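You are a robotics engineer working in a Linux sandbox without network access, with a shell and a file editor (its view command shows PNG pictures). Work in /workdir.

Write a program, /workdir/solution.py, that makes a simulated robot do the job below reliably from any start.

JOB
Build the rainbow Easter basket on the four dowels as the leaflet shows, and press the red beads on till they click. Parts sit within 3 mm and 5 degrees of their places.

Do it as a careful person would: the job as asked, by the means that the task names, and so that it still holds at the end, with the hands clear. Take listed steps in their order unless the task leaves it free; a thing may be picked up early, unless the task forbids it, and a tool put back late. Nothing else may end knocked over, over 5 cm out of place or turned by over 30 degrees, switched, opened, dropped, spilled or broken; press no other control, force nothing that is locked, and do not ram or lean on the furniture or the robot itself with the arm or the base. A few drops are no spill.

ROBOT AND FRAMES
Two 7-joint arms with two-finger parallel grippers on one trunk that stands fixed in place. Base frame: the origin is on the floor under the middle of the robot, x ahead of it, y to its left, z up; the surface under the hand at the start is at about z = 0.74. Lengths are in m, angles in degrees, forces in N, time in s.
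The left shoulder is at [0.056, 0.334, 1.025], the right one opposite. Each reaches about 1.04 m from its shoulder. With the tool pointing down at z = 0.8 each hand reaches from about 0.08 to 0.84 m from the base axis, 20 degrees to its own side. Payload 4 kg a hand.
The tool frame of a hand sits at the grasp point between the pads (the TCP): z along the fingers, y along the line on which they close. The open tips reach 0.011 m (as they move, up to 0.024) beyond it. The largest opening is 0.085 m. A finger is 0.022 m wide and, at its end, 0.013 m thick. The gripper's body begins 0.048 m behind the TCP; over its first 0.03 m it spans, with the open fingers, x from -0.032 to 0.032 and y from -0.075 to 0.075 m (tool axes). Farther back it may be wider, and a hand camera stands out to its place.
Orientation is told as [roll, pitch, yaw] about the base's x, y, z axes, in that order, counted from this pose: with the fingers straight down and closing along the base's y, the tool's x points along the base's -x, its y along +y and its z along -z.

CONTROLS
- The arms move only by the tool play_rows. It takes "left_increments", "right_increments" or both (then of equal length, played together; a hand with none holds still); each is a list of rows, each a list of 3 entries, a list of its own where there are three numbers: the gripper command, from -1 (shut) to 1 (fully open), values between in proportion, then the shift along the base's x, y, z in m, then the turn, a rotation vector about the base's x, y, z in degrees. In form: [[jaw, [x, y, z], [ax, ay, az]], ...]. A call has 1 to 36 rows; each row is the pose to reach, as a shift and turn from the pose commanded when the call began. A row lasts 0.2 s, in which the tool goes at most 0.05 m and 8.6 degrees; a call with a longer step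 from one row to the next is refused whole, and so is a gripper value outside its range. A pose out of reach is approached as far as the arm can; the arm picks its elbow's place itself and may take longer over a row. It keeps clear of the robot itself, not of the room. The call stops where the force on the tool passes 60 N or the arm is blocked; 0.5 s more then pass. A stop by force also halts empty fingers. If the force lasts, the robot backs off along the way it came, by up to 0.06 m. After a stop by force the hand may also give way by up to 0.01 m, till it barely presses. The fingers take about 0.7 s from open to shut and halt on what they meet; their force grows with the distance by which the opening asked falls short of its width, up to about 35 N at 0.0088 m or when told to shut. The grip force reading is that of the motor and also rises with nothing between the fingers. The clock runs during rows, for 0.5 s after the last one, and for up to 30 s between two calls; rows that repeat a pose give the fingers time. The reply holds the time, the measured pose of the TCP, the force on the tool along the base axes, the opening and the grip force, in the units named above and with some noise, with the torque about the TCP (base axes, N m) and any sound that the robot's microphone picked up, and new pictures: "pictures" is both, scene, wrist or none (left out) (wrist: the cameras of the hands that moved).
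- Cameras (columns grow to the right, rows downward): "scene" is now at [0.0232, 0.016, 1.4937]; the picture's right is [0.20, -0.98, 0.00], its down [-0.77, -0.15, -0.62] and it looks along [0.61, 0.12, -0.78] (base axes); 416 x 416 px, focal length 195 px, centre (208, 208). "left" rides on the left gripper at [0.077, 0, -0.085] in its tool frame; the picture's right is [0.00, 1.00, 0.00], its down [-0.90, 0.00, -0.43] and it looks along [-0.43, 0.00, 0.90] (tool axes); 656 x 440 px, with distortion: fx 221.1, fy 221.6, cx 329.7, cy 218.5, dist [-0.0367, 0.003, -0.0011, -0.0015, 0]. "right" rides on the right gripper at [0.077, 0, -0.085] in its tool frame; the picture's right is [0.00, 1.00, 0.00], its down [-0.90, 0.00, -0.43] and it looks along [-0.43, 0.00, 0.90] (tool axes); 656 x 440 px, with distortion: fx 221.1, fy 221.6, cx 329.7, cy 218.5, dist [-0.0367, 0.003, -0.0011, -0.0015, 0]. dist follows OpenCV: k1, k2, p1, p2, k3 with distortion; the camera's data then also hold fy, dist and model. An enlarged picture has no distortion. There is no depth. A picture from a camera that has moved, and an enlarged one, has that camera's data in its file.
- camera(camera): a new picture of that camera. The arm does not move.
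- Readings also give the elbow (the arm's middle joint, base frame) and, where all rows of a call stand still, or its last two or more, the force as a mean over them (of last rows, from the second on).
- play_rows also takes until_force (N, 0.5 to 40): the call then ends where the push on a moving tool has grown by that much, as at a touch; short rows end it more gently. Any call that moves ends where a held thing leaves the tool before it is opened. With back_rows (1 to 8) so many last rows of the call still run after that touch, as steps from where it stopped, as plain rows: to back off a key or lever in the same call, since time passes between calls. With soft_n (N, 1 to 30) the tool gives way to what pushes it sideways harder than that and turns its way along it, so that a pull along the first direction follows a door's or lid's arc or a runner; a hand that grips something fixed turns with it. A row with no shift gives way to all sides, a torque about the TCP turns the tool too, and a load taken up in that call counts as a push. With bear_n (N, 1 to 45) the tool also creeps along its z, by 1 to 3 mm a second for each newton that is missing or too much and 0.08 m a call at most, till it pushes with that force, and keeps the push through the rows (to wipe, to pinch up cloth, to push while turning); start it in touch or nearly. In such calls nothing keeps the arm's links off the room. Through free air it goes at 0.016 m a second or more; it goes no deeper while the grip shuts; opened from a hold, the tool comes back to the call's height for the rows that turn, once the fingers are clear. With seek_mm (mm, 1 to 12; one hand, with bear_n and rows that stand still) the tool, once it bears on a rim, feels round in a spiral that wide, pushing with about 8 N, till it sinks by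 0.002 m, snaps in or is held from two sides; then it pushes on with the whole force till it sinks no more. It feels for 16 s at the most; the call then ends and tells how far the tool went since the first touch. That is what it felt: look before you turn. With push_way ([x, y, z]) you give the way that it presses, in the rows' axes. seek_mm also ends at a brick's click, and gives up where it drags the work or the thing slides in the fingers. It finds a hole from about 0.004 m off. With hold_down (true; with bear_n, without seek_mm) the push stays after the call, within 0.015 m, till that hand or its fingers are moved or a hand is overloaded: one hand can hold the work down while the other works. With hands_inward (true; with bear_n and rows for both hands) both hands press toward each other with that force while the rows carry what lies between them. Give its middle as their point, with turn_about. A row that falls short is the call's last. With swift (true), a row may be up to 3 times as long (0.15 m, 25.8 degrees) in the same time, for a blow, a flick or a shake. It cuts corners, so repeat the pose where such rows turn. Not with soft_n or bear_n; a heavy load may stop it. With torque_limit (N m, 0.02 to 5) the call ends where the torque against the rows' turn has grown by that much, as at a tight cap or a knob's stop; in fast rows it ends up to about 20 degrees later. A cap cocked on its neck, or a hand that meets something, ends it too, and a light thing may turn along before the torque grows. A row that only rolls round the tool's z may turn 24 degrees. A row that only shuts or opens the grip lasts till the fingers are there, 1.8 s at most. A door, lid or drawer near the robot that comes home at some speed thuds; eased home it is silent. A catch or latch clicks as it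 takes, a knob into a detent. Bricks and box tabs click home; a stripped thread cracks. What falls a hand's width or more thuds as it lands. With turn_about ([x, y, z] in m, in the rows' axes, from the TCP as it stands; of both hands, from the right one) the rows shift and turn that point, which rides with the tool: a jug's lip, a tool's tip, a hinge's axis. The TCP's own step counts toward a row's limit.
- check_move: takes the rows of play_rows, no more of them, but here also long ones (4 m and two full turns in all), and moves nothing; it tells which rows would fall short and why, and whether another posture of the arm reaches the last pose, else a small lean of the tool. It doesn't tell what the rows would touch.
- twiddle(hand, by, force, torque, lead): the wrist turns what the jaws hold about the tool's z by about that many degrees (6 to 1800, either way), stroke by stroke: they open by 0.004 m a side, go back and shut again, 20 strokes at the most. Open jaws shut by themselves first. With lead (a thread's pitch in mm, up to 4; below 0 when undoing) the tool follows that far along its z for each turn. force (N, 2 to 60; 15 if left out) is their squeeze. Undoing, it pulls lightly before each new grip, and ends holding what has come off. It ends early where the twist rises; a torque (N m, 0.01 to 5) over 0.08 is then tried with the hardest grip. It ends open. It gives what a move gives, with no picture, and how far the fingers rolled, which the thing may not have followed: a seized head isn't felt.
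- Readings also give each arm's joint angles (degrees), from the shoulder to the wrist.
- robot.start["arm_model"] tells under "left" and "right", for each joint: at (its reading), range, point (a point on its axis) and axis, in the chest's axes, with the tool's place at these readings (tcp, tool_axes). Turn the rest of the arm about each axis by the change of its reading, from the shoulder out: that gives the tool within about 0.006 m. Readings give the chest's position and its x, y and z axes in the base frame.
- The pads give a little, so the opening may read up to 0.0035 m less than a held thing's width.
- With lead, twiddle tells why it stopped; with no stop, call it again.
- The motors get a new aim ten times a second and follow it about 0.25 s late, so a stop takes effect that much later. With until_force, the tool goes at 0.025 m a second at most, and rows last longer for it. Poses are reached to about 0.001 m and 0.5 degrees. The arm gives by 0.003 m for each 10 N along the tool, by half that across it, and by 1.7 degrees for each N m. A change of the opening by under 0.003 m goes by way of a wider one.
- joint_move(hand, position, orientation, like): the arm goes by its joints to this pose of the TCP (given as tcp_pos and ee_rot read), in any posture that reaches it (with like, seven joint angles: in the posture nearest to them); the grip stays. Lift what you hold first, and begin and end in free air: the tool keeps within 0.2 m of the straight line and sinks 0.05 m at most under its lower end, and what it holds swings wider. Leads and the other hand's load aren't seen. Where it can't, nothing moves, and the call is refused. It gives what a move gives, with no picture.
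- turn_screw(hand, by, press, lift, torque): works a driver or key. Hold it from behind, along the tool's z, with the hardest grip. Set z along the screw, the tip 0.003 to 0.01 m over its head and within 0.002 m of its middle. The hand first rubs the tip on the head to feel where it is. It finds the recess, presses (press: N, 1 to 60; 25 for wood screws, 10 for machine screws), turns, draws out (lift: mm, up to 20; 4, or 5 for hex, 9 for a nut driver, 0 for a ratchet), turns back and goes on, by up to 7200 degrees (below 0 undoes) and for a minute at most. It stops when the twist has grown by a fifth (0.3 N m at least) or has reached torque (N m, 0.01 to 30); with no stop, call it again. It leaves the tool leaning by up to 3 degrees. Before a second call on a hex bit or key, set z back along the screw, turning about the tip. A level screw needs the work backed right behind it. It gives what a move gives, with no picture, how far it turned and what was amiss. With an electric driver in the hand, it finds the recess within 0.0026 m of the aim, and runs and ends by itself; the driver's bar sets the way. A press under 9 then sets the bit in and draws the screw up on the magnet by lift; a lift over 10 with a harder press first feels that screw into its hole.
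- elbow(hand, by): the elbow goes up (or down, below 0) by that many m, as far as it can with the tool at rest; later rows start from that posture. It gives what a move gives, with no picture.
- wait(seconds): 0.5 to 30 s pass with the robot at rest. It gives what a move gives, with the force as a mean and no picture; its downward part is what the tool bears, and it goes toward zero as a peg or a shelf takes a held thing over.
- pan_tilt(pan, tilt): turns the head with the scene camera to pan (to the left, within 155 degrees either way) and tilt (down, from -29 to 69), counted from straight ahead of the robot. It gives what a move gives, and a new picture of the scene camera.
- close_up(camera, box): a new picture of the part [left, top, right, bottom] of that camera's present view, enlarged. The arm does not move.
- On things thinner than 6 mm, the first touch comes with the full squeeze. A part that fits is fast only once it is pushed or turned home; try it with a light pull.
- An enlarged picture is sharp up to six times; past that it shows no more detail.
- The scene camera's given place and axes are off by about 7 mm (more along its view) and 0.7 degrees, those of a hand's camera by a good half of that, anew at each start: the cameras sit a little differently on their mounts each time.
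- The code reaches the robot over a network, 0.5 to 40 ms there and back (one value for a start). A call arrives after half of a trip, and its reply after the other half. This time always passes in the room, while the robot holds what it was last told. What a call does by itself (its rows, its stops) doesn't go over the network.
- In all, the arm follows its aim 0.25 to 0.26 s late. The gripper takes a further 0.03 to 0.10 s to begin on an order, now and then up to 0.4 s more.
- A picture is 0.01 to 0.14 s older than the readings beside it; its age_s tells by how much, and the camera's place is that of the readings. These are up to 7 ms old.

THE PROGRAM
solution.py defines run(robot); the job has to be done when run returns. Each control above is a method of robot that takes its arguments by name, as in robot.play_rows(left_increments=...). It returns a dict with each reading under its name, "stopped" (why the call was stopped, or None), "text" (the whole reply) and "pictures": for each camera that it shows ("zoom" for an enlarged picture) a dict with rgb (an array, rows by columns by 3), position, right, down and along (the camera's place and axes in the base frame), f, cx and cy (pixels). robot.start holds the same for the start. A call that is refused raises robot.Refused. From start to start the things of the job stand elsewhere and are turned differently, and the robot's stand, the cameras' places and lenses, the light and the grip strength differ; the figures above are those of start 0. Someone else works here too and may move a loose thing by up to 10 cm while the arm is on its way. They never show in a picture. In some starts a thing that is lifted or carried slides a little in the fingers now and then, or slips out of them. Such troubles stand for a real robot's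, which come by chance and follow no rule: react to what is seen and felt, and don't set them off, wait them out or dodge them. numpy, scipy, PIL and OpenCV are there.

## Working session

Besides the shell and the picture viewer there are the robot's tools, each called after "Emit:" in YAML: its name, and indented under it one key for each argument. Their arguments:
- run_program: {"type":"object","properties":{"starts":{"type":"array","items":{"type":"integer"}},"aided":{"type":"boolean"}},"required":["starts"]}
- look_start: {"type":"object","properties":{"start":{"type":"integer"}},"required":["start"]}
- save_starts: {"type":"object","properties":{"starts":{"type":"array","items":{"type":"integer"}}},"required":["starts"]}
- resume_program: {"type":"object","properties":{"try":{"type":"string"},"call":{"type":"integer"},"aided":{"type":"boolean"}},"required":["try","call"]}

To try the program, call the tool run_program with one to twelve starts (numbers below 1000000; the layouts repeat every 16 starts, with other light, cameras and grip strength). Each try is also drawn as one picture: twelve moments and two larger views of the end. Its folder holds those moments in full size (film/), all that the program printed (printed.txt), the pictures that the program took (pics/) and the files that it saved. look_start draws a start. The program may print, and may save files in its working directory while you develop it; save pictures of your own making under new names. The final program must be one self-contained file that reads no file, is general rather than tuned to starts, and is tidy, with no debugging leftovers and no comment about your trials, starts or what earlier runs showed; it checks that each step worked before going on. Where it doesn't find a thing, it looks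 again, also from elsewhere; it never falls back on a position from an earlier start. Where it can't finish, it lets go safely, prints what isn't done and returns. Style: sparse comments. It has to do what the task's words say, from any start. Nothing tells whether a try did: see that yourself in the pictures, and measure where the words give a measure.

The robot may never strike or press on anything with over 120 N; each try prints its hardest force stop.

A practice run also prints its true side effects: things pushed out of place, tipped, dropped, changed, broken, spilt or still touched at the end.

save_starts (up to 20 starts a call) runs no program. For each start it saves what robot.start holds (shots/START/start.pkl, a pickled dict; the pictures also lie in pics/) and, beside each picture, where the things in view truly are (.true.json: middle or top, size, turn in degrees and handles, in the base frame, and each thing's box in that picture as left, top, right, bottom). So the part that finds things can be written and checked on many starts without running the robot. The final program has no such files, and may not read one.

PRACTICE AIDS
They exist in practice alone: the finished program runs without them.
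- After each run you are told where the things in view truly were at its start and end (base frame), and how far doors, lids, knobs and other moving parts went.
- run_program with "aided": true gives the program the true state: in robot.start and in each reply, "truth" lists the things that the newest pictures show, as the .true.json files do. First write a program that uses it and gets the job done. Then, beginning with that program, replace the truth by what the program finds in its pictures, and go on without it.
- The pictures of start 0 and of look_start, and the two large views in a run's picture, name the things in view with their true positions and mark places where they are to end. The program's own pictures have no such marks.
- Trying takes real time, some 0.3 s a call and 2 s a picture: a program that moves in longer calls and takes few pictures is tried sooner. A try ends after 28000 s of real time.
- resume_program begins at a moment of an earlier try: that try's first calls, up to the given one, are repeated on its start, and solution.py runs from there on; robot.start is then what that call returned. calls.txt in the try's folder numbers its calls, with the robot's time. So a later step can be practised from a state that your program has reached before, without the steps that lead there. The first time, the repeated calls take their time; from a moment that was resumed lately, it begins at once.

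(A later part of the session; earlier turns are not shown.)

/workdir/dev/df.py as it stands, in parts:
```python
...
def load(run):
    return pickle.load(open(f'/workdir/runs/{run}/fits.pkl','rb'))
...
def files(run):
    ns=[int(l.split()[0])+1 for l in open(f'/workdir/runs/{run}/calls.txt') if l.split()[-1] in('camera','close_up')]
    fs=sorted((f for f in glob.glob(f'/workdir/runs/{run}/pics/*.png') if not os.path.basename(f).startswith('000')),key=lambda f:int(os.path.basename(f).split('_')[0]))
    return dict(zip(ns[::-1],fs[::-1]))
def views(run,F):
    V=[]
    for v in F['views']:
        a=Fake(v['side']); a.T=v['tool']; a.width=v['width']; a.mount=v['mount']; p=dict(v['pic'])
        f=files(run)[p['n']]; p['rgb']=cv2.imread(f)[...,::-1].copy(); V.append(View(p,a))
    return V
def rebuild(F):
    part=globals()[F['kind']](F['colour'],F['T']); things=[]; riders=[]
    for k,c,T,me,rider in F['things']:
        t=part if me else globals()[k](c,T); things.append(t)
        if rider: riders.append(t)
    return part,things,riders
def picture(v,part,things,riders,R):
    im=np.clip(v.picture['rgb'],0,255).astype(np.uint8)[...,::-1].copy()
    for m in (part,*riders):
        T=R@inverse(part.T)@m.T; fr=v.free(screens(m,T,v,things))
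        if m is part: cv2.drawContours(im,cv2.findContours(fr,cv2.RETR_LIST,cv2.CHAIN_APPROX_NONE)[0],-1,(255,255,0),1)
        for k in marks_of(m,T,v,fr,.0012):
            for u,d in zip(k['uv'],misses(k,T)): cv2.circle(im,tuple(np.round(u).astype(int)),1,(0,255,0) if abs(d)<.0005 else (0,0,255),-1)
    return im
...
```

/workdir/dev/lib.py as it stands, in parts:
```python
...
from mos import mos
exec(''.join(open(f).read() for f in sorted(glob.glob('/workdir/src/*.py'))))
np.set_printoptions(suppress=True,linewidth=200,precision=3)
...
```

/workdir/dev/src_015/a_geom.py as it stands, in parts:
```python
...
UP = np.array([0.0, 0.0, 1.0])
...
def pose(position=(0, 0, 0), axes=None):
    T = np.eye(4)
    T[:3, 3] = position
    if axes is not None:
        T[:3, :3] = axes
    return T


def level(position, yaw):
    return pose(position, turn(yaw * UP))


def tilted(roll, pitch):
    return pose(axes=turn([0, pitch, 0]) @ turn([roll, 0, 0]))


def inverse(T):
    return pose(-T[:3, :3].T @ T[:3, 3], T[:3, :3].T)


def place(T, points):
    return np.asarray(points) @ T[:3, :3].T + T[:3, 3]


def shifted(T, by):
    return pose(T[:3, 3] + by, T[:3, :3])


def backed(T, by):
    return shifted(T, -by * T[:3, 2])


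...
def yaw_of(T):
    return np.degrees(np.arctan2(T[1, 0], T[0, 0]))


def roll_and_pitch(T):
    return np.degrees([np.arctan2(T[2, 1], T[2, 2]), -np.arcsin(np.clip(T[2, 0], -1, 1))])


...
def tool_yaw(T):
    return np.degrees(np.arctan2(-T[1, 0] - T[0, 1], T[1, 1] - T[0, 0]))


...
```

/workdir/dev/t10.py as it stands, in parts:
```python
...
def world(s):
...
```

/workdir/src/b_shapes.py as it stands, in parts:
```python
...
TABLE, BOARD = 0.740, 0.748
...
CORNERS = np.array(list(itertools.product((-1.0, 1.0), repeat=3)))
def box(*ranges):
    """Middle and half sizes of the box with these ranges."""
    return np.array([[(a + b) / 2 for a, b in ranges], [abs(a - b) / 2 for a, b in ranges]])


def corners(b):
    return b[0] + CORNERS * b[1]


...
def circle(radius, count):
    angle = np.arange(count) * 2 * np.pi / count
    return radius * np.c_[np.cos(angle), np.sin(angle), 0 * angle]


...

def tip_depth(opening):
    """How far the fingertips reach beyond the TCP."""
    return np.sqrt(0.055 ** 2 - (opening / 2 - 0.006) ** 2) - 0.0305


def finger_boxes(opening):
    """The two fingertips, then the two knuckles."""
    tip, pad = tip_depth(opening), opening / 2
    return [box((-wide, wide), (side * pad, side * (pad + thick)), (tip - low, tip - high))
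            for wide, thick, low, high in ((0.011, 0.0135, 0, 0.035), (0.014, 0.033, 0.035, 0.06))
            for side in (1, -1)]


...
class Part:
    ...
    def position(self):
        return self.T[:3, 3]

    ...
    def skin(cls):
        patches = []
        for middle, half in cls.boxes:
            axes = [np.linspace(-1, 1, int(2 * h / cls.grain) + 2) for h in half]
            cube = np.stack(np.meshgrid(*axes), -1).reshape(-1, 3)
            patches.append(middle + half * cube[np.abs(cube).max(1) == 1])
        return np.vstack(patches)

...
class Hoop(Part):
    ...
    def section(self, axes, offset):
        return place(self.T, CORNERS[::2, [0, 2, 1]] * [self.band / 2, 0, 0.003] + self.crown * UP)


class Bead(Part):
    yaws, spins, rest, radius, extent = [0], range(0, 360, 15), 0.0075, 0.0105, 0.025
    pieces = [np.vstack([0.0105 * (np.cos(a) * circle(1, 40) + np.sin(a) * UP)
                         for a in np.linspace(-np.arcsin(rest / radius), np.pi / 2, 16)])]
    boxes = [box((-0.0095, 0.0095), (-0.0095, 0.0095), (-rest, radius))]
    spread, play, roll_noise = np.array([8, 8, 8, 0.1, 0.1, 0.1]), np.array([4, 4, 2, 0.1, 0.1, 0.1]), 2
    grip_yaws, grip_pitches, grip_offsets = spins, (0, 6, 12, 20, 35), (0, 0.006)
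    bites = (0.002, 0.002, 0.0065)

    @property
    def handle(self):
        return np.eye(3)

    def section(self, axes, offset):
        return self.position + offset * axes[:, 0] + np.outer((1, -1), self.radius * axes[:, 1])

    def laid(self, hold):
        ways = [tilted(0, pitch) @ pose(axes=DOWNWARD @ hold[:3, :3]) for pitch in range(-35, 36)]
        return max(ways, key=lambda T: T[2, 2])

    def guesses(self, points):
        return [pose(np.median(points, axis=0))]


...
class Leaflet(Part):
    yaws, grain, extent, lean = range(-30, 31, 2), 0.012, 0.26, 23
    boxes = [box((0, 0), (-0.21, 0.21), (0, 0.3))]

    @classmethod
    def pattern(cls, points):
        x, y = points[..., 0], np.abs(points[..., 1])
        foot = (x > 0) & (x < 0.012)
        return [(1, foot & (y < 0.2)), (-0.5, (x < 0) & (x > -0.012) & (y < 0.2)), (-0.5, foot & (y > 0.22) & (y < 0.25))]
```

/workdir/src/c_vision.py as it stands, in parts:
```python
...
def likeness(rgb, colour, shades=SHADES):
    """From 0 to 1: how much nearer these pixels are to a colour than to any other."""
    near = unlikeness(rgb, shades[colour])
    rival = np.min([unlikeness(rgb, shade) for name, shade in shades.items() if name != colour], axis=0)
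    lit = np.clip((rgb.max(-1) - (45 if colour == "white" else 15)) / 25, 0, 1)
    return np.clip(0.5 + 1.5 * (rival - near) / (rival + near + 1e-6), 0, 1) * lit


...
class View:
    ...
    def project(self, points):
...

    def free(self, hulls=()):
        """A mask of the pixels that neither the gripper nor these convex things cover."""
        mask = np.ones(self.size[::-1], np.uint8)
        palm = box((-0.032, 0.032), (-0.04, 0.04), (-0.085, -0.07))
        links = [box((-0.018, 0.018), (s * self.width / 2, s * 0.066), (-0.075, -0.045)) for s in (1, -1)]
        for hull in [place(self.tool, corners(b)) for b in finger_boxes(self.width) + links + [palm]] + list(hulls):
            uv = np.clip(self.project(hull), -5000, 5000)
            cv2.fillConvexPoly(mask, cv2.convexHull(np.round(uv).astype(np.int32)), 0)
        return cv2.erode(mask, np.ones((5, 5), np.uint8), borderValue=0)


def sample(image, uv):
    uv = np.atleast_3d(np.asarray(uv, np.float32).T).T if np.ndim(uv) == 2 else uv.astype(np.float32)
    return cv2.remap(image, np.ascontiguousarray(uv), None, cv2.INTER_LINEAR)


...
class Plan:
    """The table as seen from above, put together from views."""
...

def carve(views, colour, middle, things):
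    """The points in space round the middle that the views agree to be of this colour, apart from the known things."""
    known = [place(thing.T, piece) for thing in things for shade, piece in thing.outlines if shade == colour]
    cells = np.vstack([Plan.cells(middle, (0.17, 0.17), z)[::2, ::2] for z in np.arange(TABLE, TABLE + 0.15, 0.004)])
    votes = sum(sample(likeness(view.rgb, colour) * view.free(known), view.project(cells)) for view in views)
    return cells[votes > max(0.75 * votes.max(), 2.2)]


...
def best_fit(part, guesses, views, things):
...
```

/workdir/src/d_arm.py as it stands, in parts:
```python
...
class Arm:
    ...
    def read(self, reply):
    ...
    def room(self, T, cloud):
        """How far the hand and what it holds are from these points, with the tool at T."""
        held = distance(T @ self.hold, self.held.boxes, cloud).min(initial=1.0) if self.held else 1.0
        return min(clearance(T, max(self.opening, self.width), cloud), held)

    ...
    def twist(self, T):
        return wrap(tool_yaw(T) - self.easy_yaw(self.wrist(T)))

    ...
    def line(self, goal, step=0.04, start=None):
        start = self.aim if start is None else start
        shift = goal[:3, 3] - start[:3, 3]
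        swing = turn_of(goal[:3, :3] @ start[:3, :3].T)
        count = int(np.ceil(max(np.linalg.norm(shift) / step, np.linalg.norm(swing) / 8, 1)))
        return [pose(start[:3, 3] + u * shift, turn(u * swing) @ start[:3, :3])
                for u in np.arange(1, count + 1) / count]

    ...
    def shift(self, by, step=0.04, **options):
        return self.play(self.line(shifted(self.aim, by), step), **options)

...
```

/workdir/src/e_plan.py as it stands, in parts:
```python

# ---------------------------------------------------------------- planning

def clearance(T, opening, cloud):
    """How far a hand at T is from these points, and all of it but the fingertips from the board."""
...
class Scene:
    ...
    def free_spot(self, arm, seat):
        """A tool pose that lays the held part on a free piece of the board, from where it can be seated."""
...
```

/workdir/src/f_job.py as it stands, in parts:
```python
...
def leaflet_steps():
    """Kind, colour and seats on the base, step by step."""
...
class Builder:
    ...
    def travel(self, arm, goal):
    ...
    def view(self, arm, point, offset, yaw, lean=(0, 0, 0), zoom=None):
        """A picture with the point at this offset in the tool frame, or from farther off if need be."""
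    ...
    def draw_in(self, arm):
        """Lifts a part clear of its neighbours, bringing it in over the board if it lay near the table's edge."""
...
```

```bash
cd /workdir; grep -vE "^\[[0-9]+ [0-9]+s\]    fit" runs/016_start98/notes.txt | cut -c1-240 | awk -F'[][ ]' '$2<440' | tail -90; cat runs/016_start98/printed.txt | head -20
```

```text
[81 139s] ====== purple 0
[81 139s] grasp purple slat [ 0.2981 -0.1253  0.752 ] y88.0 rp[ 0. -0.] right direct=True lean[ 0. -0.] off0.000 bite3.0 room14 span0.0180 tw47 0.4s
[87 158s] grasp purple slat [ 0.299  -0.1255  0.7525] y90.1 rp[ 0. -0.] right direct=True lean[ 0. -0.] off0.000 bite3.5 room14 span0.0180 tw49 0.4s
[93 167s] shift right at [ 0.2998 -0.1256  0.7736] F[ 0.4 -0.3 -0.1] w0.0324 by [-0.     0.    -0.014]
[96 170s] pick True right at [ 0.299  -0.1255  0.8155] F[ 0.1  0.  -0.2] w0.0184 hold z 0.0211 planned 0.0209
[100 176s] line_up True right at [0.3567 0.0747 0.8673] F[-0.2  0.2 -0.6] w0.0184 base [0.302  0.0747 0.767 ] y0.1 rp[ 0. -0.] err[-0.1  0.  74.9] tw36 lean[-0.1 -0. ]
[101 179s] sink left 2.5 right at [0.3564 0.0748 0.8579] F[-0.2  0.2 -0.4] w0.0184
[109 185s] line_up True right at [0.3567 0.0746 0.8669] F[0.5 0.4 0.1] w0.0184 base [0.3019 0.0746 0.767 ] y0.1 rp[ 0. -0.] err[ 0.  -0.4 74.5] tw37 lean[-0.6  0.4]
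[110 188s] sink left 0.3 right at [0.3567 0.0742 0.8557] F[ 0.1 -0.3 -0.4] w0.0184
[112 191s] sink left 0.1 right at [0.356  0.0747 0.7964] F[ 0.3 -0.2  0.1] w0.0184
[113 193s] sink left 2.7 right at [0.3564 0.0748 0.794 ] F[-0.5 -0.4  1.3] w0.0184
[115 196s] seat True
[117 197s] ====== purple 1
[117 197s] grasp purple slat [0.4181 0.2567 0.752 ] y176.0 rp[ 0. -0.] left direct=False lean[ 0. -0.] off-0.025 bite3.0 room14 span0.0180 tw8 6.4s
[124 214s] grasp purple slat [0.4187 0.2588 0.7618] y174.2 rp[0.3 0.2] left direct=True lean[-5.  0.] off-0.000 bite3.5 room14 span0.0187 tw1 0.1s
[129 221s] shift left at [0.4191 0.2605 0.7831] F[ 0.  -0.9  0.4] w0.0333 by [-0.0001 -0.0012 -0.0132]
[132 224s] pick True left at [0.4198 0.2608 0.8259] F[ 0.3 -0.6  0.2] w0.0185 hold z 0.0213 planned 0.0202
[133 227s] INJECTED drop of purple slat at [0.2909 0.0981 0.8861] rel base [-0.011   0.0235  0.1191] row 11 of 17
[133 227s] TROUBLE in travel the purple slat slipped out of the fingers
[167 284s] survey 15 parts leaflet [0.6219 0.1086 0.74  ] 25.7s bl[ 0.422 -0.263] bl[0.498 0.333] gr[ 0.58  -0.007] gr[0.286 0.395] ye[ 0.564 -0.213] ye[0.408 0.307] or[ 0.244 -0.127] or[0.198 0.305] pi[ 0.366 -0.225] pi[0.564 0.297] wh[0.4
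[167 284s] ====== purple 1
[182 318s] hunt True purple slat [0.3164 0.1254 0.7721] y98.4 rp[-0.8  0.1] 3.4s
[182 318s] grasp purple slat [0.3164 0.1254 0.7721] y98.4 rp[-0.8  0.1] left direct=False lean[-2. 10.] off0.052 bite3.5 room14 span0.0194 tw-56 14.6s
[188 343s] grasp purple slat [0.3163 0.1252 0.7722] y98.3 rp[-0.5 -0. ] left direct=False lean[-1. 10.] off0.052 bite3.5 room14 span0.0193 tw-56 14.2s
[196 366s] shift left at [0.3114 0.1777 0.7908] F[-0.2 -0.6  0.6] w0.0337 by [-0.0022 -0.0003 -0.0129]
[199 369s] pick True left at [0.3103 0.1772 0.8322] F[-0.5 -0.1  0. ] w0.0182 hold z 0.0188 planned 0.0192
[199 369s] free_spot [ 0.4023 -0.0775  0.7728] lean[ 0. -0.] 2.3s
[201 378s] shift left at [ 0.402  -0.0777  0.7723] F[ 0.1 -0.7  0.6] w0.0182 by [-0.     -0.     -0.0273]
[204 381s] lay_down left at [ 0.4012 -0.0783  0.8122] F[ 0.1  0.3 -0.5] w0.0292
[204 381s] ====== purple 1
[204 381s] grasp purple slat [ 0.4388 -0.1155  0.7525] y134.8 rp[ 0. -0.] left direct=True lean[ 0. -0.] off0.000 bite3.5 room14 span0.0180 tw4 0.2s
[210 388s] grasp purple slat [ 0.4383 -0.1153  0.7525] y134.7 rp[ 0. -0.] left direct=True lean[ 0. -0.] off0.000 bite3.5 room14 span0.0180 tw4 0.2s
[217 396s] shift left at [ 0.4374 -0.1146  0.7735] F[-0.1  0.7 -0.3] w0.032 by [ 0.     -0.     -0.0127]
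[220 399s] pick True left at [ 0.4377 -0.1148  0.8167] F[-0.5  0.4  0. ] w0.0178 hold z 0.0210 planned 0.0209
[229 410s] line_up True left at [0.2465 0.0749 0.8666] F[ 0.  -0.3 -0.2] w0.0178 base [0.302  0.0745 0.767 ] y0.2 rp[ 0. -0.] err[-0.4 -0.4 73.9] tw-36 lean[ 0. -0.]
[230 412s] sink left 0.5 left at [0.2472 0.0757 0.8562] F[-0.3 -0.1 -0.1] w0.0178
[232 416s] sink left -1.2 left at [0.2474 0.0756 0.7956] F[ 0.1 -1.   0.1] w0.0178
[233 417s] sink left 1.9 left at [0.2468 0.0754 0.7937] F[-0.7  0.4  0.9] w0.0178
[235 420s] seat True
[237 421s] ====== blue 2
[237 421s] grasp blue slat [0.4979 0.3326 0.752 ] y84.0 rp[ 0. -0.] left direct=True lean[ 0. -0.] off0.000 bite3.0 room14 span0.0180 tw84 0.2s
[244 430s] grasp blue slat [0.4982 0.3339 0.7525] y83.9 rp[ 0. -0.] left direct=True lean[ 0. -0.] off0.000 bite3.5 room14 span0.0180 tw84 0.2s
[250 438s] shift left at [0.497  0.3332 0.7726] F[ 0.1  1.1 -0.1] w0.0323 by [ 0.      0.     -0.0136]
[253 442s] pick True left at [0.4982 0.3332 0.8155] F[ 0.8 -0.6  0.1] w0.018 hold z 0.0201 planned 0.0209
[254 446s] INJECTED drop of blue slat at [0.3016 0.1302 0.8744] rel base [-0.0004  0.0557  0.1074] row 16 of 17
[254 446s] TROUBLE in travel the blue slat slipped out of the fingers
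[265 464s] joint_move [-49.1, 17.2, -4.5, 89.9, 1.3, 73.3, 89.4]
[292 509s] survey 14 parts leaflet [0.622  0.1065 0.74  ] 21.3s bl[ 0.422 -0.264] gr[ 0.58  -0.008] gr[0.286 0.394] ye[ 0.566 -0.212] ye[0.408 0.306] or[ 0.244 -0.126] or[0.198 0.306] pi[ 0.366 -0.226] pi[0.562 0.298] wh[0.484 0.036] re[ 0.
[292 509s] ====== blue 2
[307 541s] hunt True blue slat [0.3024 0.1293 0.7811] y0.2 rp[ 1.1 -0.2] 2.4s
[307 541s] ====== blue 3
[307 541s] grasp blue slat [ 0.422  -0.2635  0.752 ] y88.0 rp[ 0. -0.] right direct=True lean[ 0. -0.] off0.000 bite3.0 room14 span0.0180 tw77 1.1s
[314 554s] grasp blue slat [ 0.4221 -0.2635  0.7525] y88.9 rp[ 0. -0.] right direct=True lean[ 0. -0.] off0.000 bite3.5 room14 span0.0180 tw78 1.0s
[321 564s] shift right at [ 0.4228 -0.2647  0.7741] F[ 0.3 -0.8 -0.3] w0.0322 by [ 0.      0.     -0.0129]
[324 568s] pick True right at [ 0.4234 -0.2433  0.8146] F[-0.3  0.5  1. ] w0.0177 hold z 0.0216 planned 0.0209
[325 572s] INJECTED drop of blue slat at [0.3006 0.0195 0.8867] rel base [-0.0014 -0.055   0.1197] row 15 of 18
[325 572s] TROUBLE in travel the blue slat slipped out of the fingers
[340 592s] survey 14 parts leaflet [0.622  0.1045 0.74  ] 9.3s bl[ 0.328 -0.046] gr[ 0.58  -0.008] gr[0.286 0.394] ye[ 0.566 -0.212] ye[0.408 0.306] or[ 0.244 -0.126] or[0.198 0.306] pi[ 0.366 -0.226] pi[0.564 0.298] wh[0.482 0.038] re[0.44
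[340 592s] ====== blue 3
[340 592s] grasp blue slat [ 0.328  -0.0455  0.752 ] y168.0 rp[ 0. -0.] right direct=True lean[ -2. -12.] off-0.012 bite0.7 room14 span0.0180 tw110 7.2s
[342 617s] joint_move [-49.3, 16.8, -4.6, 90.9, 1.4, 72.5, 89.0]
[348 624s] grasp blue slat [ 0.3269 -0.0456  0.7525] y168.0 rp[ 0. -0.] right direct=True lean[ -2. -12.] off-0.012 bite1.2 room14 span0.0180 tw110 9.4s
[356 643s] shift right at [ 0.3094 -0.0405  0.7751] F[ 0.6 -0.2 -0.7] w0.0318 by [ 0.0022 -0.0005 -0.0106]
[359 646s] pick True right at [ 0.3109 -0.0398  0.8179] F[-0.2  0.4 -0.6] w0.018 hold z 0.0258 planned 0.0257
[367 662s] line_up True right at [0.3186 0.0203 0.8696] F[ 0.   0.2 -0.6] w0.018 base [0.3004 0.0744 0.767 ] y0.1 rp[ 0. -0.] err[-0.1  0.  66.2] tw-48 lean[-0.2 12. ]
[368 665s] sink left -0.4 right at [0.3193 0.0198 0.857 ] F[0.1 0.6 0. ] w0.018
[370 668s] sink left 0.4 right at [0.3196 0.0195 0.8077] F[-0.8 -0.5 -0.2] w0.018
[371 669s] sink left 2.0 right at [0.3197 0.0193 0.8043] F[-0.3 -0.4  0.8] w0.018
[373 672s] seat True
[375 673s] ====== green 4
[375 673s] grasp green slat [ 0.58   -0.0075  0.752 ] y92.0 rp[ 0. -0.] left direct=True lean[ 0. -0.] off0.012 bite3.0 room14 span0.0180 tw-56 3.8s
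[382 690s] grasp green slat [ 0.5806 -0.0055  0.7445] y91.8 rp[ 0. -0.] left direct=False lean[-12.  -0.] off-0.051 bite1.2 room9 span0.0180 tw-57 6.9s
[388 706s] shift left at [ 0.5835 -0.0516  0.7657] F[ 0.2 -1.3 -0.1] w0.0263 by [ 0.0001 -0.0023 -0.0107]
[391 710s] pick True left at [ 0.5019 -0.0495  0.8086] F[-0.5  0.   0.5] w0.0179 hold z 0.0110 planned 0.0124
[391 710s] free_spot [ 0.4567 -0.1319  0.7739] lean[-8. -8.] 2.1s
[393 719s] shift left at [ 0.4564 -0.1316  0.7745] F[-0.6 -0.4  0.2] w0.0179 by [-0.     -0.     -0.0279]
[396 722s] lay_down left at [ 0.4501 -0.1253  0.8152] F[ 0.5  0.2 -0.7] w0.0286
[396 722s] ====== green 4
[396 722s] grasp green slat [0.286  0.3945 0.752 ] y52.0 rp[ 0. -0.] left direct=True lean[-5.  4.] off-0.000 bite1.9 room14 span0.0180 tw33 2.4s
[403 734s] grasp green slat [0.2863 0.3949 0.7525] y52.3 rp[ 0. -0.] left direct=True lean[-5.  4.] off0.000 bite2.4 room14 span0.0180 tw33 2.5s
[409 745s] shift left at [0.2886 0.3971 0.7736] F[ 0.1 -0.4 -0.1] w0.0327 by [-0.0008 -0.001  -0.0126]
[412 749s] pick True left at [0.2871 0.3718 0.8156] F[ 0.7 -0.1  0.1] w0.0179 hold z 0.0213 planned 0.0221
[419 759s] line_up True left at [0.247  0.0714 0.8678] F[-0.7 -0.2 -0.7] w0.0179 base [0.302  0.0746 0.767 ] y0.1 rp[ 0. -0.] err[ 0.1 -0.2 57. ] tw-33 lean[6.  0.1]
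[420 762s] sink left 0.6 left at [0.247  0.071  0.8564] F[-0.6  1.   0.7] w0.0179
[422 765s] sink left -1.0 left at [0.2469 0.0711 0.8138] F[0.9 0.9 0.3] w0.0179
[423 766s] sink left 1.7 left at [0.2469 0.0706 0.8115] F[ 0.1  0.2 -0.5] w0.0179
[425 769s] seat True
[427 770s] ====== green 5
[427 770s] grasp green slat [ 0.4232 -0.0982  0.7525] y134.9 rp[ 0. -0.] left direct=True lean[ 0. -0.] off0.000 bite3.5 room14 span0.0180 tw5 0.0s
[434 776s] grasp green slat [ 0.4238 -0.099   0.7525] y134.9 rp[ 0. -0.] left direct=True lean[ 0. -0.] off0.000 bite3.5 room14 span0.0180 tw5 0.0s
injected purple slat
Trying again: the purple slat slipped out of the fingers.
injected purple slat
Trying again: the purple slat slipped out of the fingers.
injected blue slat
Trying again: the blue slat slipped out of the fingers.
injected blue slat
Trying again: the blue slat slipped out of the fingers.
Trying again: the fingers missed the green slat.
Trying again: the fingers met something beside the yellow slat.
Trying again: the fingers missed the yellow slat.
Trying again: the fingers met something beside the yellow slat.
Trying again: the base is not to be seen.
Trying again: the base is not to be seen.
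Trying again: the base is not to be seen.
Trying again: the base is not to be seen.
Stopped: a yellow slat could not be fitted. Not fitted: 2 yellow slat, 2 orange slat, 2 pink slat, 1 white hoop, 4 red bead.
time 1910 calls 1110 troubles 8
```

```bash
cd /workdir/dev; python - <<'E'
from df import *
F=files('016_start98'); print([k for k in sorted(F) if 370<k<440])
E
python df.py 3 016_start98:$(python - <<'E'
from df import *
F=files('016_start98'); print(','.join(f'{k}p' for k in sorted(F) if 376<k<420))
E
)
```

```text
[376, 380, 383, 386, 401, 404, 407, 416, 422, 428, 432, 435, 439]
```

View /workdir/v.png

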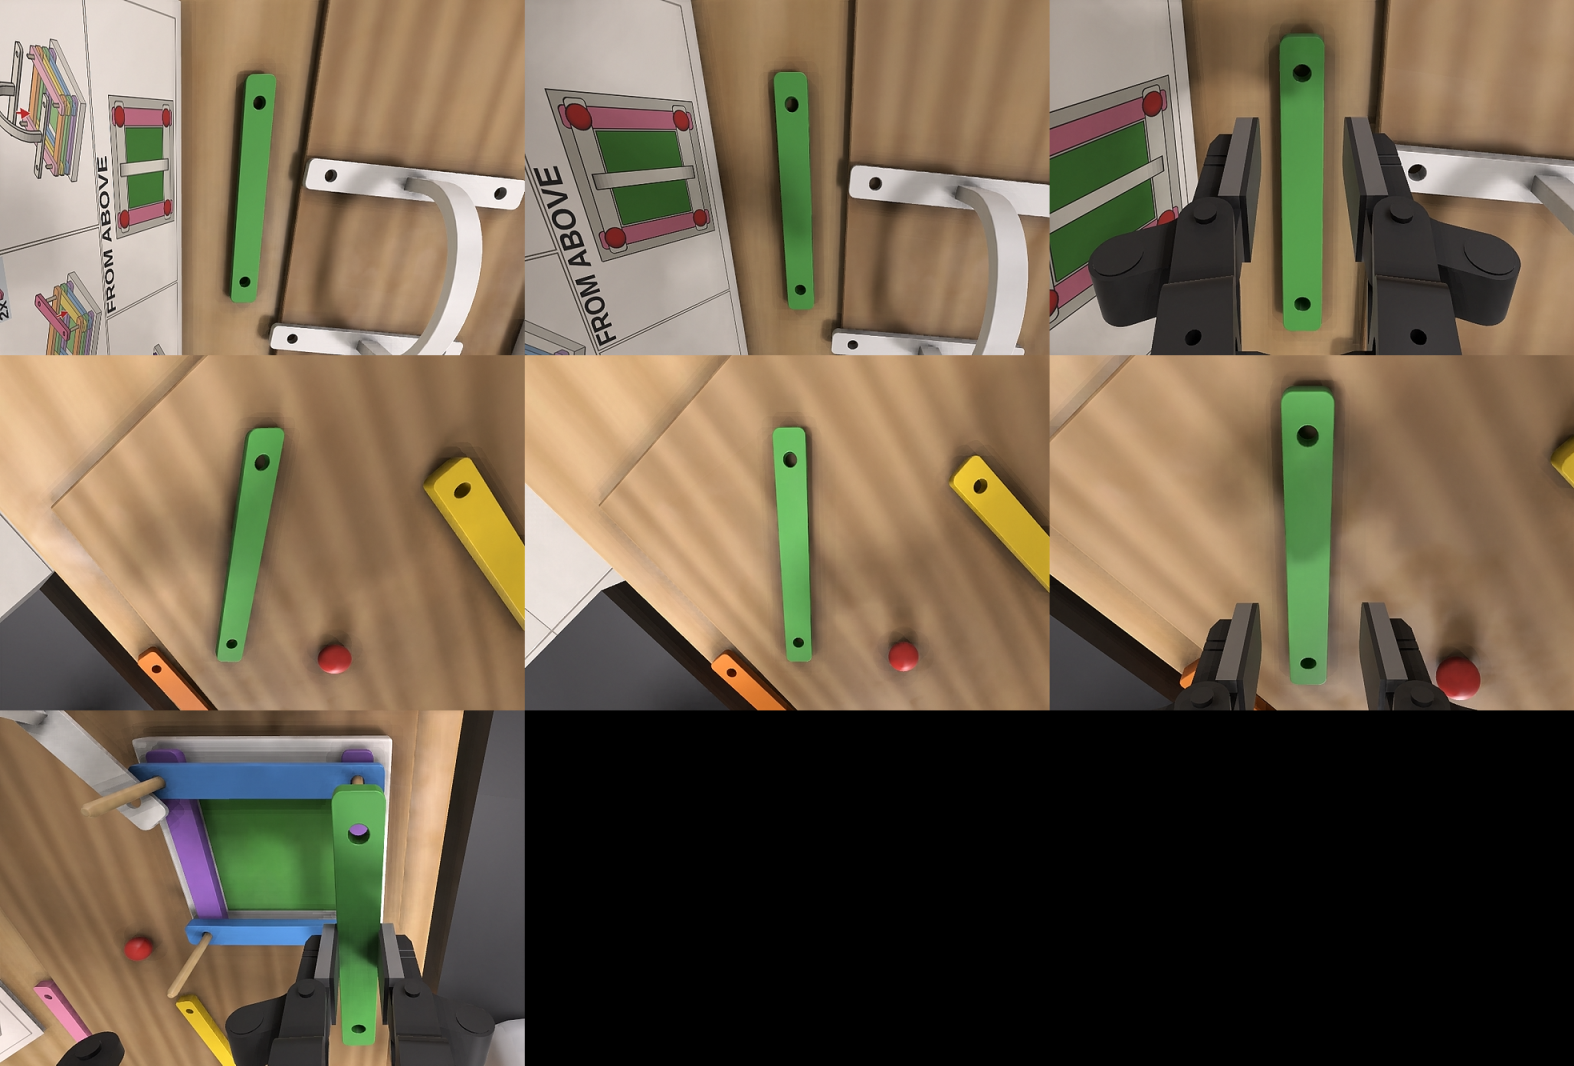

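```bash
cd /workdir/dev; sed -n 386,396p ../runs/016_start98/calls.txt | cut -c1-200; cat > t22.py <<'E'
from df import *
from t10 import world
L=load('016_start98'); F=[F for F in L if F['views'][0]['pic'].get('n')==386][0]
part,things,_=rebuild(F); part.T=F['R']
sc=world(2); sc.base=things[0]; sc.leaflet=things[1]; sc.loose=things[2:]; sc.built=[]
print([ (str(t),t.position.round(3),round(yaw_of(t.T))) for t in things if isinstance(t,Hoop)], sc.area)
arm=sc.arms[0]; v=F['views'][0]; T=backed(v['tool'],-.045); arm.T=arm.aim=T; arm.held=part; arm.hold=inverse(T)@part.T; arm.opening=0; arm.width=.018
arm.joints=np.array([0,0,0,0,0,0,-arm.twist(T)])
hoop=[t for t in things if isinstance(t,Hoop)][0]; hc=place(hoop.T,hoop.skin())
def play(poses,**o):
    for P in poses:
        sub=arm.line(P,.004); print(P[:3,3],round(tool_yaw(P)),[round(1e3*arm.room(S,hc)) for S in sub])
        arm.T=arm.aim=P; part.T=P@arm.hold
    return True
arm.play=play
b=Builder.__new__(Builder); b.scene=sc; b.arms=sc.arms
arm.shift(.012*UP); b.draw_in(arm); print('travel')
g=sc.free_spot(arm,list(leaflet_steps())[2][2][0]); print(g[:3,3])
b.travel(arm,shifted(g,.015*UP))
E
python t22.py
```

```text
386 702.7 s play_rows
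387 703.4 s play_rows
388 705.5 s play_rows
389 706.5 s play_rows
390 708.5 s play_rows
391 710.3 s play_rows
392 716.0 s play_rows
393 719.1 s play_rows
394 719.8 s play_rows
395 720.7 s play_rows
396 721.8 s play_rows
[('white hoop', array([0.482, 0.038, 0.752]), 176)] [[0.388 0.093]
 [0.193 0.356]]
[ 0.583 -0.052  0.78 ] 92 [15, 15, 15, 15]
[ 0.583 -0.052  0.78 ] 92 [15]
[ 0.571 -0.052  0.795] 92 [15, 13, 11, 9, 8]
[ 0.559 -0.052  0.81 ] 92 [8, 9, 10, 11, 14]
[ 0.54  -0.052  0.81 ] 92 [14, 14, 14, 14, 14]
[ 0.522 -0.052  0.81 ] 92 [14, 14, 14, 14, 14]
[ 0.503 -0.052  0.81 ] 92 [13, 9, 9, 9, 6]
travel
[ 0.477 -0.126  0.776]
[ 0.503 -0.052  0.836] 92 [5, 5, 5, 5, 5, 3, -1]
[ 0.503 -0.052  0.862] 92 [-1, -1, -1, -1, -1, -1, -1]
[ 0.503 -0.052  0.888] 92 [0, 3, 7, 11, 15, 18, 22]
[ 0.503 -0.052  0.888] 92 [22]
[ 0.501 -0.062  0.888] 99 [22, 23, 23]
[ 0.499 -0.072  0.888] 106 [23, 23, 24]
[ 0.497 -0.082  0.888] 114 [24, 24, 24]
[ 0.494 -0.091  0.888] 121 [24, 25, 28]
[ 0.49  -0.1    0.888] 128 [28, 31, 38]
[ 0.486 -0.109  0.888] 136 [40, 42, 48]
[ 0.482 -0.118  0.888] 143 [55, 57, 61]
[ 0.477 -0.126  0.888] 150 [58, 60, 62]
[ 0.477 -0.126  0.888] 150 [62]
[ 0.477 -0.126  0.864] 150 [59, 56, 54, 53, 53, 53, 51]
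[ 0.477 -0.126  0.84 ] 150 [48, 46, 43, 42, 42, 41, 39]
[ 0.477 -0.126  0.816] 150 [36, 33, 30, 29, 28, 27, 27]
[ 0.477 -0.126  0.791] 150 [25, 23, 20, 18, 18, 18, 18]
```

```bash
cd /workdir; cp -r src dev/src_016; python - <<'E'
import re
def sub(f,a,b,n=1):
    s=open(f).read(); assert s.count(a)>=1,(f,a); assert n==0 or s.count(a)==n,(f,a,s.count(a)); open(f,'w').write(s.replace(a,b))
f='src/b_shapes.py'
sub(f,'''        return place(self.T, CORNERS[::2, [0, 2, 1]] * [self.band / 2, 0, 0.003] + self.crown * UP)
''','''        return place(self.T, CORNERS[::2, [0, 2, 1]] * [self.band / 2, 0, 0.003] + self.crown * UP)

    def guesses(self, points):
        tree, points = cKDTree(self.skin()), points[::len(points) // 200 + 1]
        starts = [level(np.median(points, axis=0), yaw) @ tilted(*tilt) @ pose(-tree.data.mean(0))
                  for yaw in range(0, 360, 30) for tilt in ((0, 0), (35, 0), (0, 35), (0, 80), (90, 0))]
        return [T for _, T in sorted((aligned(T, tree, points) for T in starts), key=lambda match: match[0])[:4]]
''')
sub(f,'''def tip_depth(opening):''','''def aligned(T, tree, points):
    """Moves the shape in the tree from T onto the points; gives their mean distance from it, and its pose."""
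    for _ in range(25):
        gaps, index = tree.query(place(inverse(T), points))
        near = gaps <= max(np.percentile(gaps, 85), 0.008)
        ours, theirs = tree.data[index[near]], points[near]
        axes = Rotation.align_vectors(theirs - theirs.mean(0), ours - ours.mean(0))[0].as_matrix()
        T = pose(theirs.mean(0) - axes @ ours.mean(0), axes)
    return np.minimum(gaps, 0.012).mean(), T


def tip_depth(opening):''')
sub(f,'''    boxes = [box((0, 0), (-0.21, 0.21), (0, 0.3))]
''','''    boxes = [box((0, 0), (-0.21, 0.21), (0, 0.3))]
    pieces = [corners(boxes[0])]
''')
sub(f,'''        return [(1, foot & (y < 0.2)), (-0.5, (x < 0) & (x > -0.012) & (y < 0.2)), (-0.5, foot & (y > 0.22) & (y < 0.25))]''',
'''        before, beside = (x < 0) & (x > -0.012) & (y < 0.2), foot & (y > 0.22) & (y < 0.25)
        return [(1, foot & (y < 0.2)), (-0.5, before), (-0.5, beside)]''')
f='src/c_vision.py'
sub(f,'''    def free(self, hulls=()):
        """A mask of the pixels that neither the gripper nor these convex things cover."""
        mask = np.ones(self.size[::-1], np.uint8)
        palm = box((-0.032, 0.032), (-0.04, 0.04), (-0.085, -0.07))
        links = [box((-0.018, 0.018), (s * self.width / 2, s * 0.066), (-0.075, -0.045)) for s in (1, -1)]
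        for hull in [place(self.tool, corners(b)) for b in finger_boxes(self.width) + links + [palm]] + list(hulls):
            uv = np.clip(self.project(hull), -5000, 5000)
            cv2.fillConvexPoly(mask, cv2.convexHull(np.round(uv).astype(np.int32)), 0)
        return cv2.erode(mask, np.ones((5, 5), np.uint8), borderValue=0)
''','''    def mask(self, coats):
        """A mask of ones, with convex things painted on it in turn, each with its value, and then the gripper."""
        mask = np.ones(self.size[::-1], np.uint8)
        palm = box((-0.032, 0.032), (-0.04, 0.04), (-0.085, -0.07))
        links = [box((-0.018, 0.018), (s * self.width / 2, s * 0.066), (-0.075, -0.045)) for s in (1, -1)]
        gripper = [(place(self.tool, corners(b)), 0) for b in finger_boxes(self.width) + links + [palm]]
        for hull, value in coats + gripper:
            uv = np.clip(self.project(hull), -5000, 5000)
            cv2.fillConvexPoly(mask, cv2.convexHull(np.round(uv).astype(np.int32)), value)
        return cv2.erode(mask, np.ones((5, 5), np.uint8), borderValue=0)

    def free(self, hulls=()):
        """A mask of the pixels that neither the gripper nor these convex things cover."""
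        return self.mask([(hull, 0) for hull in hulls])
''')
sub(f,'''    known = [place(thing.T, piece) for thing in things for shade, piece in thing.outlines if shade == colour]
    cells = np.vstack([Plan.cells(middle, (0.17, 0.17), z)[::2, ::2] for z in np.arange(TABLE, TABLE + 0.15, 0.004)])
    votes = sum(sample(likeness(view.rgb, colour) * view.free(known), view.project(cells)) for view in views)
''','''    coats = [(place(thing.T, piece), int(shade != colour)) for thing in things for shade, piece in thing.outlines]
    coats.sort(key=lambda coat: coat[0][:, 2].max())
    cells = np.vstack([Plan.cells(middle, (0.17, 0.17), z)[::2, ::2] for z in np.arange(TABLE, TABLE + 0.2, 0.004)])
    votes = sum(sample(likeness(view.rgb, colour) * view.mask(coats), view.project(cells)) for view in views)
''')
E
cd dev; cat > t23.py <<'E'
from df import *
# re-run hoop hunts of earlier runs offline
ims=[]
for run in sys.argv[1:]:
    seen=set()
    for F in load(run):
        key=F['views'][0]['pic'].get('n')
        if F['kind']=='Hoop' and len(F['views'])==5 and key not in seen and not seen:
            seen.add(key); part,things,_=rebuild(F); V=views(run,F); t0=time.time()
            others=[t for t in things if t is not part]; spot=place(V[2].tool,[.03,0,.15])
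            pts=carve(V,'white',spot[:2],others); G=part.guesses(pts) if len(pts)>10 else []; t1=time.time()
            T,q=best_fit(part,G,V,others+[part])
            print(run,key,len(pts),'q',round(q,2),T[:3,3],round(yaw_of(T)),roll_and_pitch(T),'guess off',[round(1e3*np.abs(g[:3,3]-T[:3,3]).max()) for g in G],round(t1-t0,1),round(time.time()-t1,1))
            for v in V[1:4:2]:
                im=picture(v,part,others+[part],[],T)
                for u in v.project(pts): cv2.circle(im,tuple(np.round(u).astype(int)),0,(255,0,0),-1)
                ims.append(im)
mos(ims,4,'/workdir/v.png',scale=.6)
E
python t23.py 016_start{102,109,115,116,117,127,107,112,121}
```

```text
016_start102 663 18230 q 0.07 [0.322 0.276 0.817] 9 [143.471  54.639] guess off [9, 32, 11, 13] 6.1 6.8
016_start109 705 8649 q 0.12 [0.267 0.089 0.777] -82 [-77.299  38.245] guess off [14, 15, 15, 8] 3.7 6.9
016_start115 726 12333 q 0.12 [0.242 0.065 0.786] -154 [54.011  9.726] guess off [5, 11, 11, 8] 4.7 5.8
016_start117 867 13380 q 0.08 [0.259 0.158 0.798] 88 [ 70.765 -30.214] guess off [38, 33, 4, 5] 6.1 7.5
016_start127 701 11821 q 0.09 [0.286 0.205 0.802] -116 [49.535 30.274] guess off [35, 44, 5, 5] 6.3 6.4
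```

View /workdir/v.png

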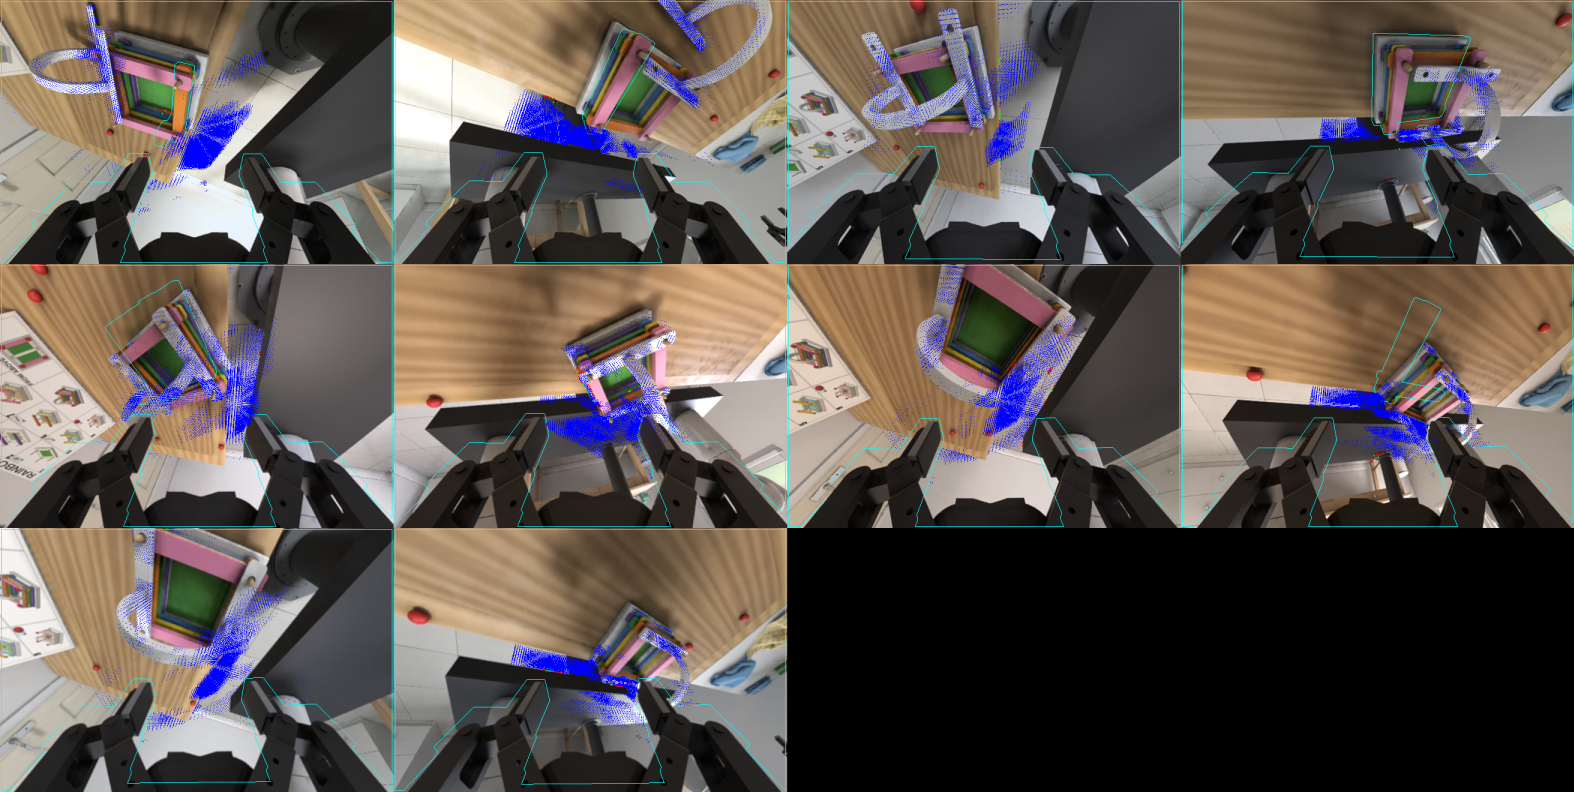

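```bash
cd /workdir; cat > dev/ed.py <<'E'
def sub(f,a,b,n=1):
    f='/workdir/src/'+{'a':'a_geom','b':'b_shapes','c':'c_vision','d':'d_arm','e':'e_plan','f':'f_job'}[f]+'.py'
    s=open(f).read(); assert s.count(a)>=1,(f,a); assert n==0 or s.count(a)==n,(f,a,s.count(a)); open(f,'w').write(s.replace(a,b))
def between(f,a,z,b):
    f='/workdir/src/'+{'a':'a_geom','b':'b_shapes','c':'c_vision','d':'d_arm','e':'e_plan','f':'f_job'}[f]+'.py'
    s=open(f).read(); assert s.count(a)==1,(a,s.count(a)); i=s.index(a); j=s.index(z,i) if z else len(s); open(f,'w').write(s[:i]+b+s[j:])
E
cd dev; python - <<'E'
from ed import *
sub('c','''    def mask(self, coats):
        """A mask of ones, with convex things painted on it in turn, each with its value, and then the gripper."""
        mask = np.ones(self.size[::-1], np.uint8)
''','''    def mask(self, ground, coats):
        """A mask on which convex things are painted in turn, each with its value, and last the gripper."""
        mask = np.full(self.size[::-1], ground, np.uint8)
''')
sub('c','self.mask([(hull, 0)','self.mask(1, [(hull, 0)')
between('c','def carve(','\n\n# ------','''def carve(views, colour, middle, things, board):
    """The points in space round the middle that the views agree to be of this colour.

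    Pixels count half where a known thing, or the room beyond the board, may account for them."""
    coats = [(place(thing.T, piece), int(shade != colour)) for thing in things for shade, piece in thing.outlines]
    coats = sorted([(board, 1)] + coats, key=lambda coat: coat[0][:, 2].max())
    cells = np.vstack([Plan.cells(middle, (0.17, 0.17), z)[::2, ::2] for z in np.arange(TABLE, TABLE + 0.2, 0.004)])
    votes = sum(sample(likeness(view.rgb, colour) * (1 + view.mask(0, coats)) / 2, view.project(cells))
                for view in views)
    return cells[votes > max(0.75 * votes.max(), 2.2)]
''')
E
sed -i 's/pts=carve(V,.white.,spot\[:2\],others)/ar=world(int(run[9:])%16).area; pts=carve(V,"white",spot[:2],others,corners(np.c_[ar,[BOARD,0]]))/; s/^from df import \*/from df import *\nfrom t10 import world/' t23.py; python t23.py 016_start{102,109,115,116,117,127,107,112,121}
```

```text
016_start102 663 3175 q 0.76 [0.504 0.19  0.794] -87 [-42.106   0.018] guess off [1, 1, 1, 1] 5.7 6.1
016_start109 705 979 q 0.09 [0.393 0.032 0.778] -173 [-24.05  -16.214] guess off [31, 26, 27, 4] 6.5 6.2
016_start115 726 1909 q 0.08 [0.357 0.082 0.747] 26 [-5.946 -1.302] guess off [16, 16, 15, 16] 7.2 6.9
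016_start117 867 1720 q 0.11 [0.362 0.06  0.775] 161 [-2.696  3.729] guess off [13, 16, 16, 16] 7.2 6.7
016_start127 701 1716 q 0.13 [0.396 0.113 0.751] -176 [11.796 12.838] guess off [11, 11, 11, 11] 6.5 6.0
```

View /workdir/v.png

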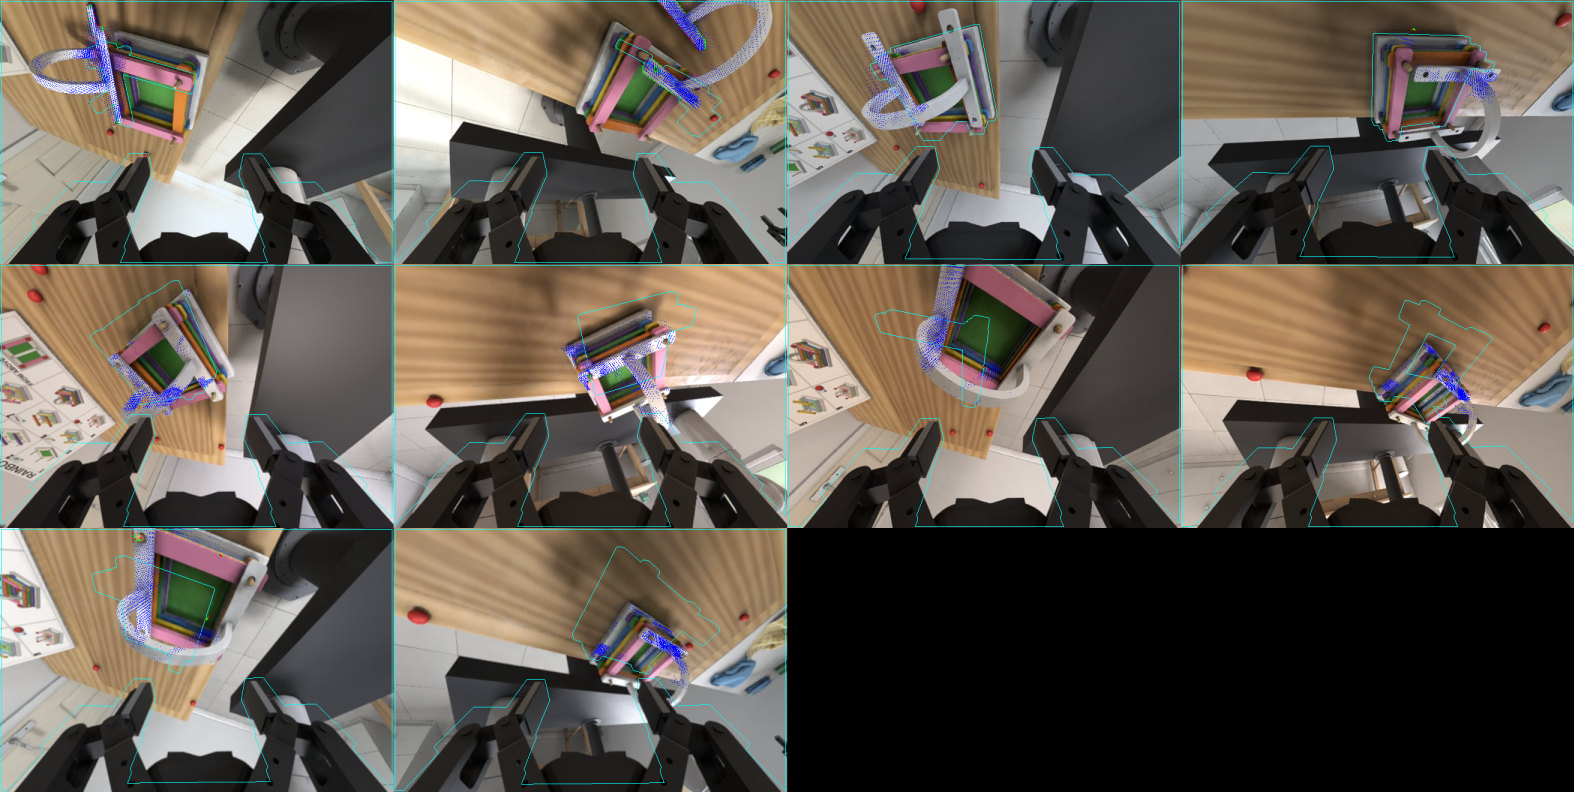

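```bash
cd /workdir/dev; python - <<'E'
from ed import *
between('c','def carve(','\n\n# ------','''def likely_poses(part, views, middle, things, board):
    """How a part may lie near the middle, going by the points in space that the views agree to be of its colour.

    Pixels count half where a known thing, or the room beyond the board, may account for them."""
    coats = [(place(thing.T, piece), int(shade != part.colour)) for thing in things for shade, piece in thing.outlines]
    coats = sorted([(board, 1)] + coats, key=lambda coat: coat[0][:, 2].max())
    maps = [likeness(view.rgb, part.colour) * (1 + view.mask(0, coats)) / 2 for view in views]

    def votes(points):
        return sum(sample(image, view.project(points)) for image, view in zip(maps, views))

    cells = np.vstack([Plan.cells(middle, (0.17, 0.17), z)[::2, ::2] for z in np.arange(TABLE, TABLE + 0.2, 0.004)])
    tally = votes(cells)
    points = cells[tally > max(0.7 * tally.max(), 2.2)]
    guesses = part.guesses(points) if len(points) > 10 else []
    return sorted(guesses, key=lambda T: -votes(place(T, part.skin())).mean())[:8]
''')
between('b','''        tree, points = cKDTree(self.skin())''','\n\nclass Bead','''        tree, points = cKDTree(self.skin()), points[::len(points) // 150 + 1]
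        middle = np.median(points, axis=0)
        return [aligned(level(middle, yaw) @ tilted(*tilt) @ pose((0, side, -0.025)), tree, points)
                for yaw in range(0, 180, 30) for side in (0.04, -0.04)
                for tilt in ((0, 0), (40, 0), (-40, 0), (0, 40), (0, -40), (0, 80), (0, -80))]
''')
sub('b','''"""Moves the shape in the tree from T onto the points; gives their mean distance from it, and its pose."""''','''"""The pose near T at which the shape in the tree meets the points."""''')
sub('b','return np.minimum(gaps, 0.012).mean(), T','return T')
E
python - <<'E'
s=open('t23.py').read()
s=s.replace('''pts=carve(V,"white",spot[:2],others,corners(np.c_[ar,[BOARD,0]])); G=part.guesses(pts) if len(pts)>10 else []''','''G=likely_poses(part,V,spot[:2],others,corners(np.c_[ar,[BOARD,0]])); pts=place(G[0],part.skin())[::5]''')
open('t23.py','w').write(s)
E
python t23.py 016_start{102,109,115,117,127}
```

```text
016_start102 663 480 q 0.76 [0.504 0.19  0.794] 93 [42.114 -0.018] guess off [1, 1, 1, 1, 1, 1, 1, 1] 6.2 12.7
016_start109 705 480 q 0.48 [0.359 0.018 0.825] 95 [0.132 0.073] guess off [18, 18, 17, 19, 20, 8, 8, 8] 5.6 14.7
016_start115 726 480 q 0.27 [0.337 0.061 0.789] 123 [-21.732  -1.641] guess off [25, 5, 5, 20, 19, 9, 22, 10] 5.5 11.9
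016_start117 867 480 q 0.11 [0.362 0.07  0.784] -15 [ -4.176 -10.17 ] guess off [18, 17, 17, 17, 18, 17, 13, 13] 6.6 11.1
016_start127 701 480 q 0.13 [0.388 0.12  0.77 ] 5 [ -1.141 -14.067] guess off [13, 13, 14, 8, 7, 6, 19, 20] 6.4 12.0
```

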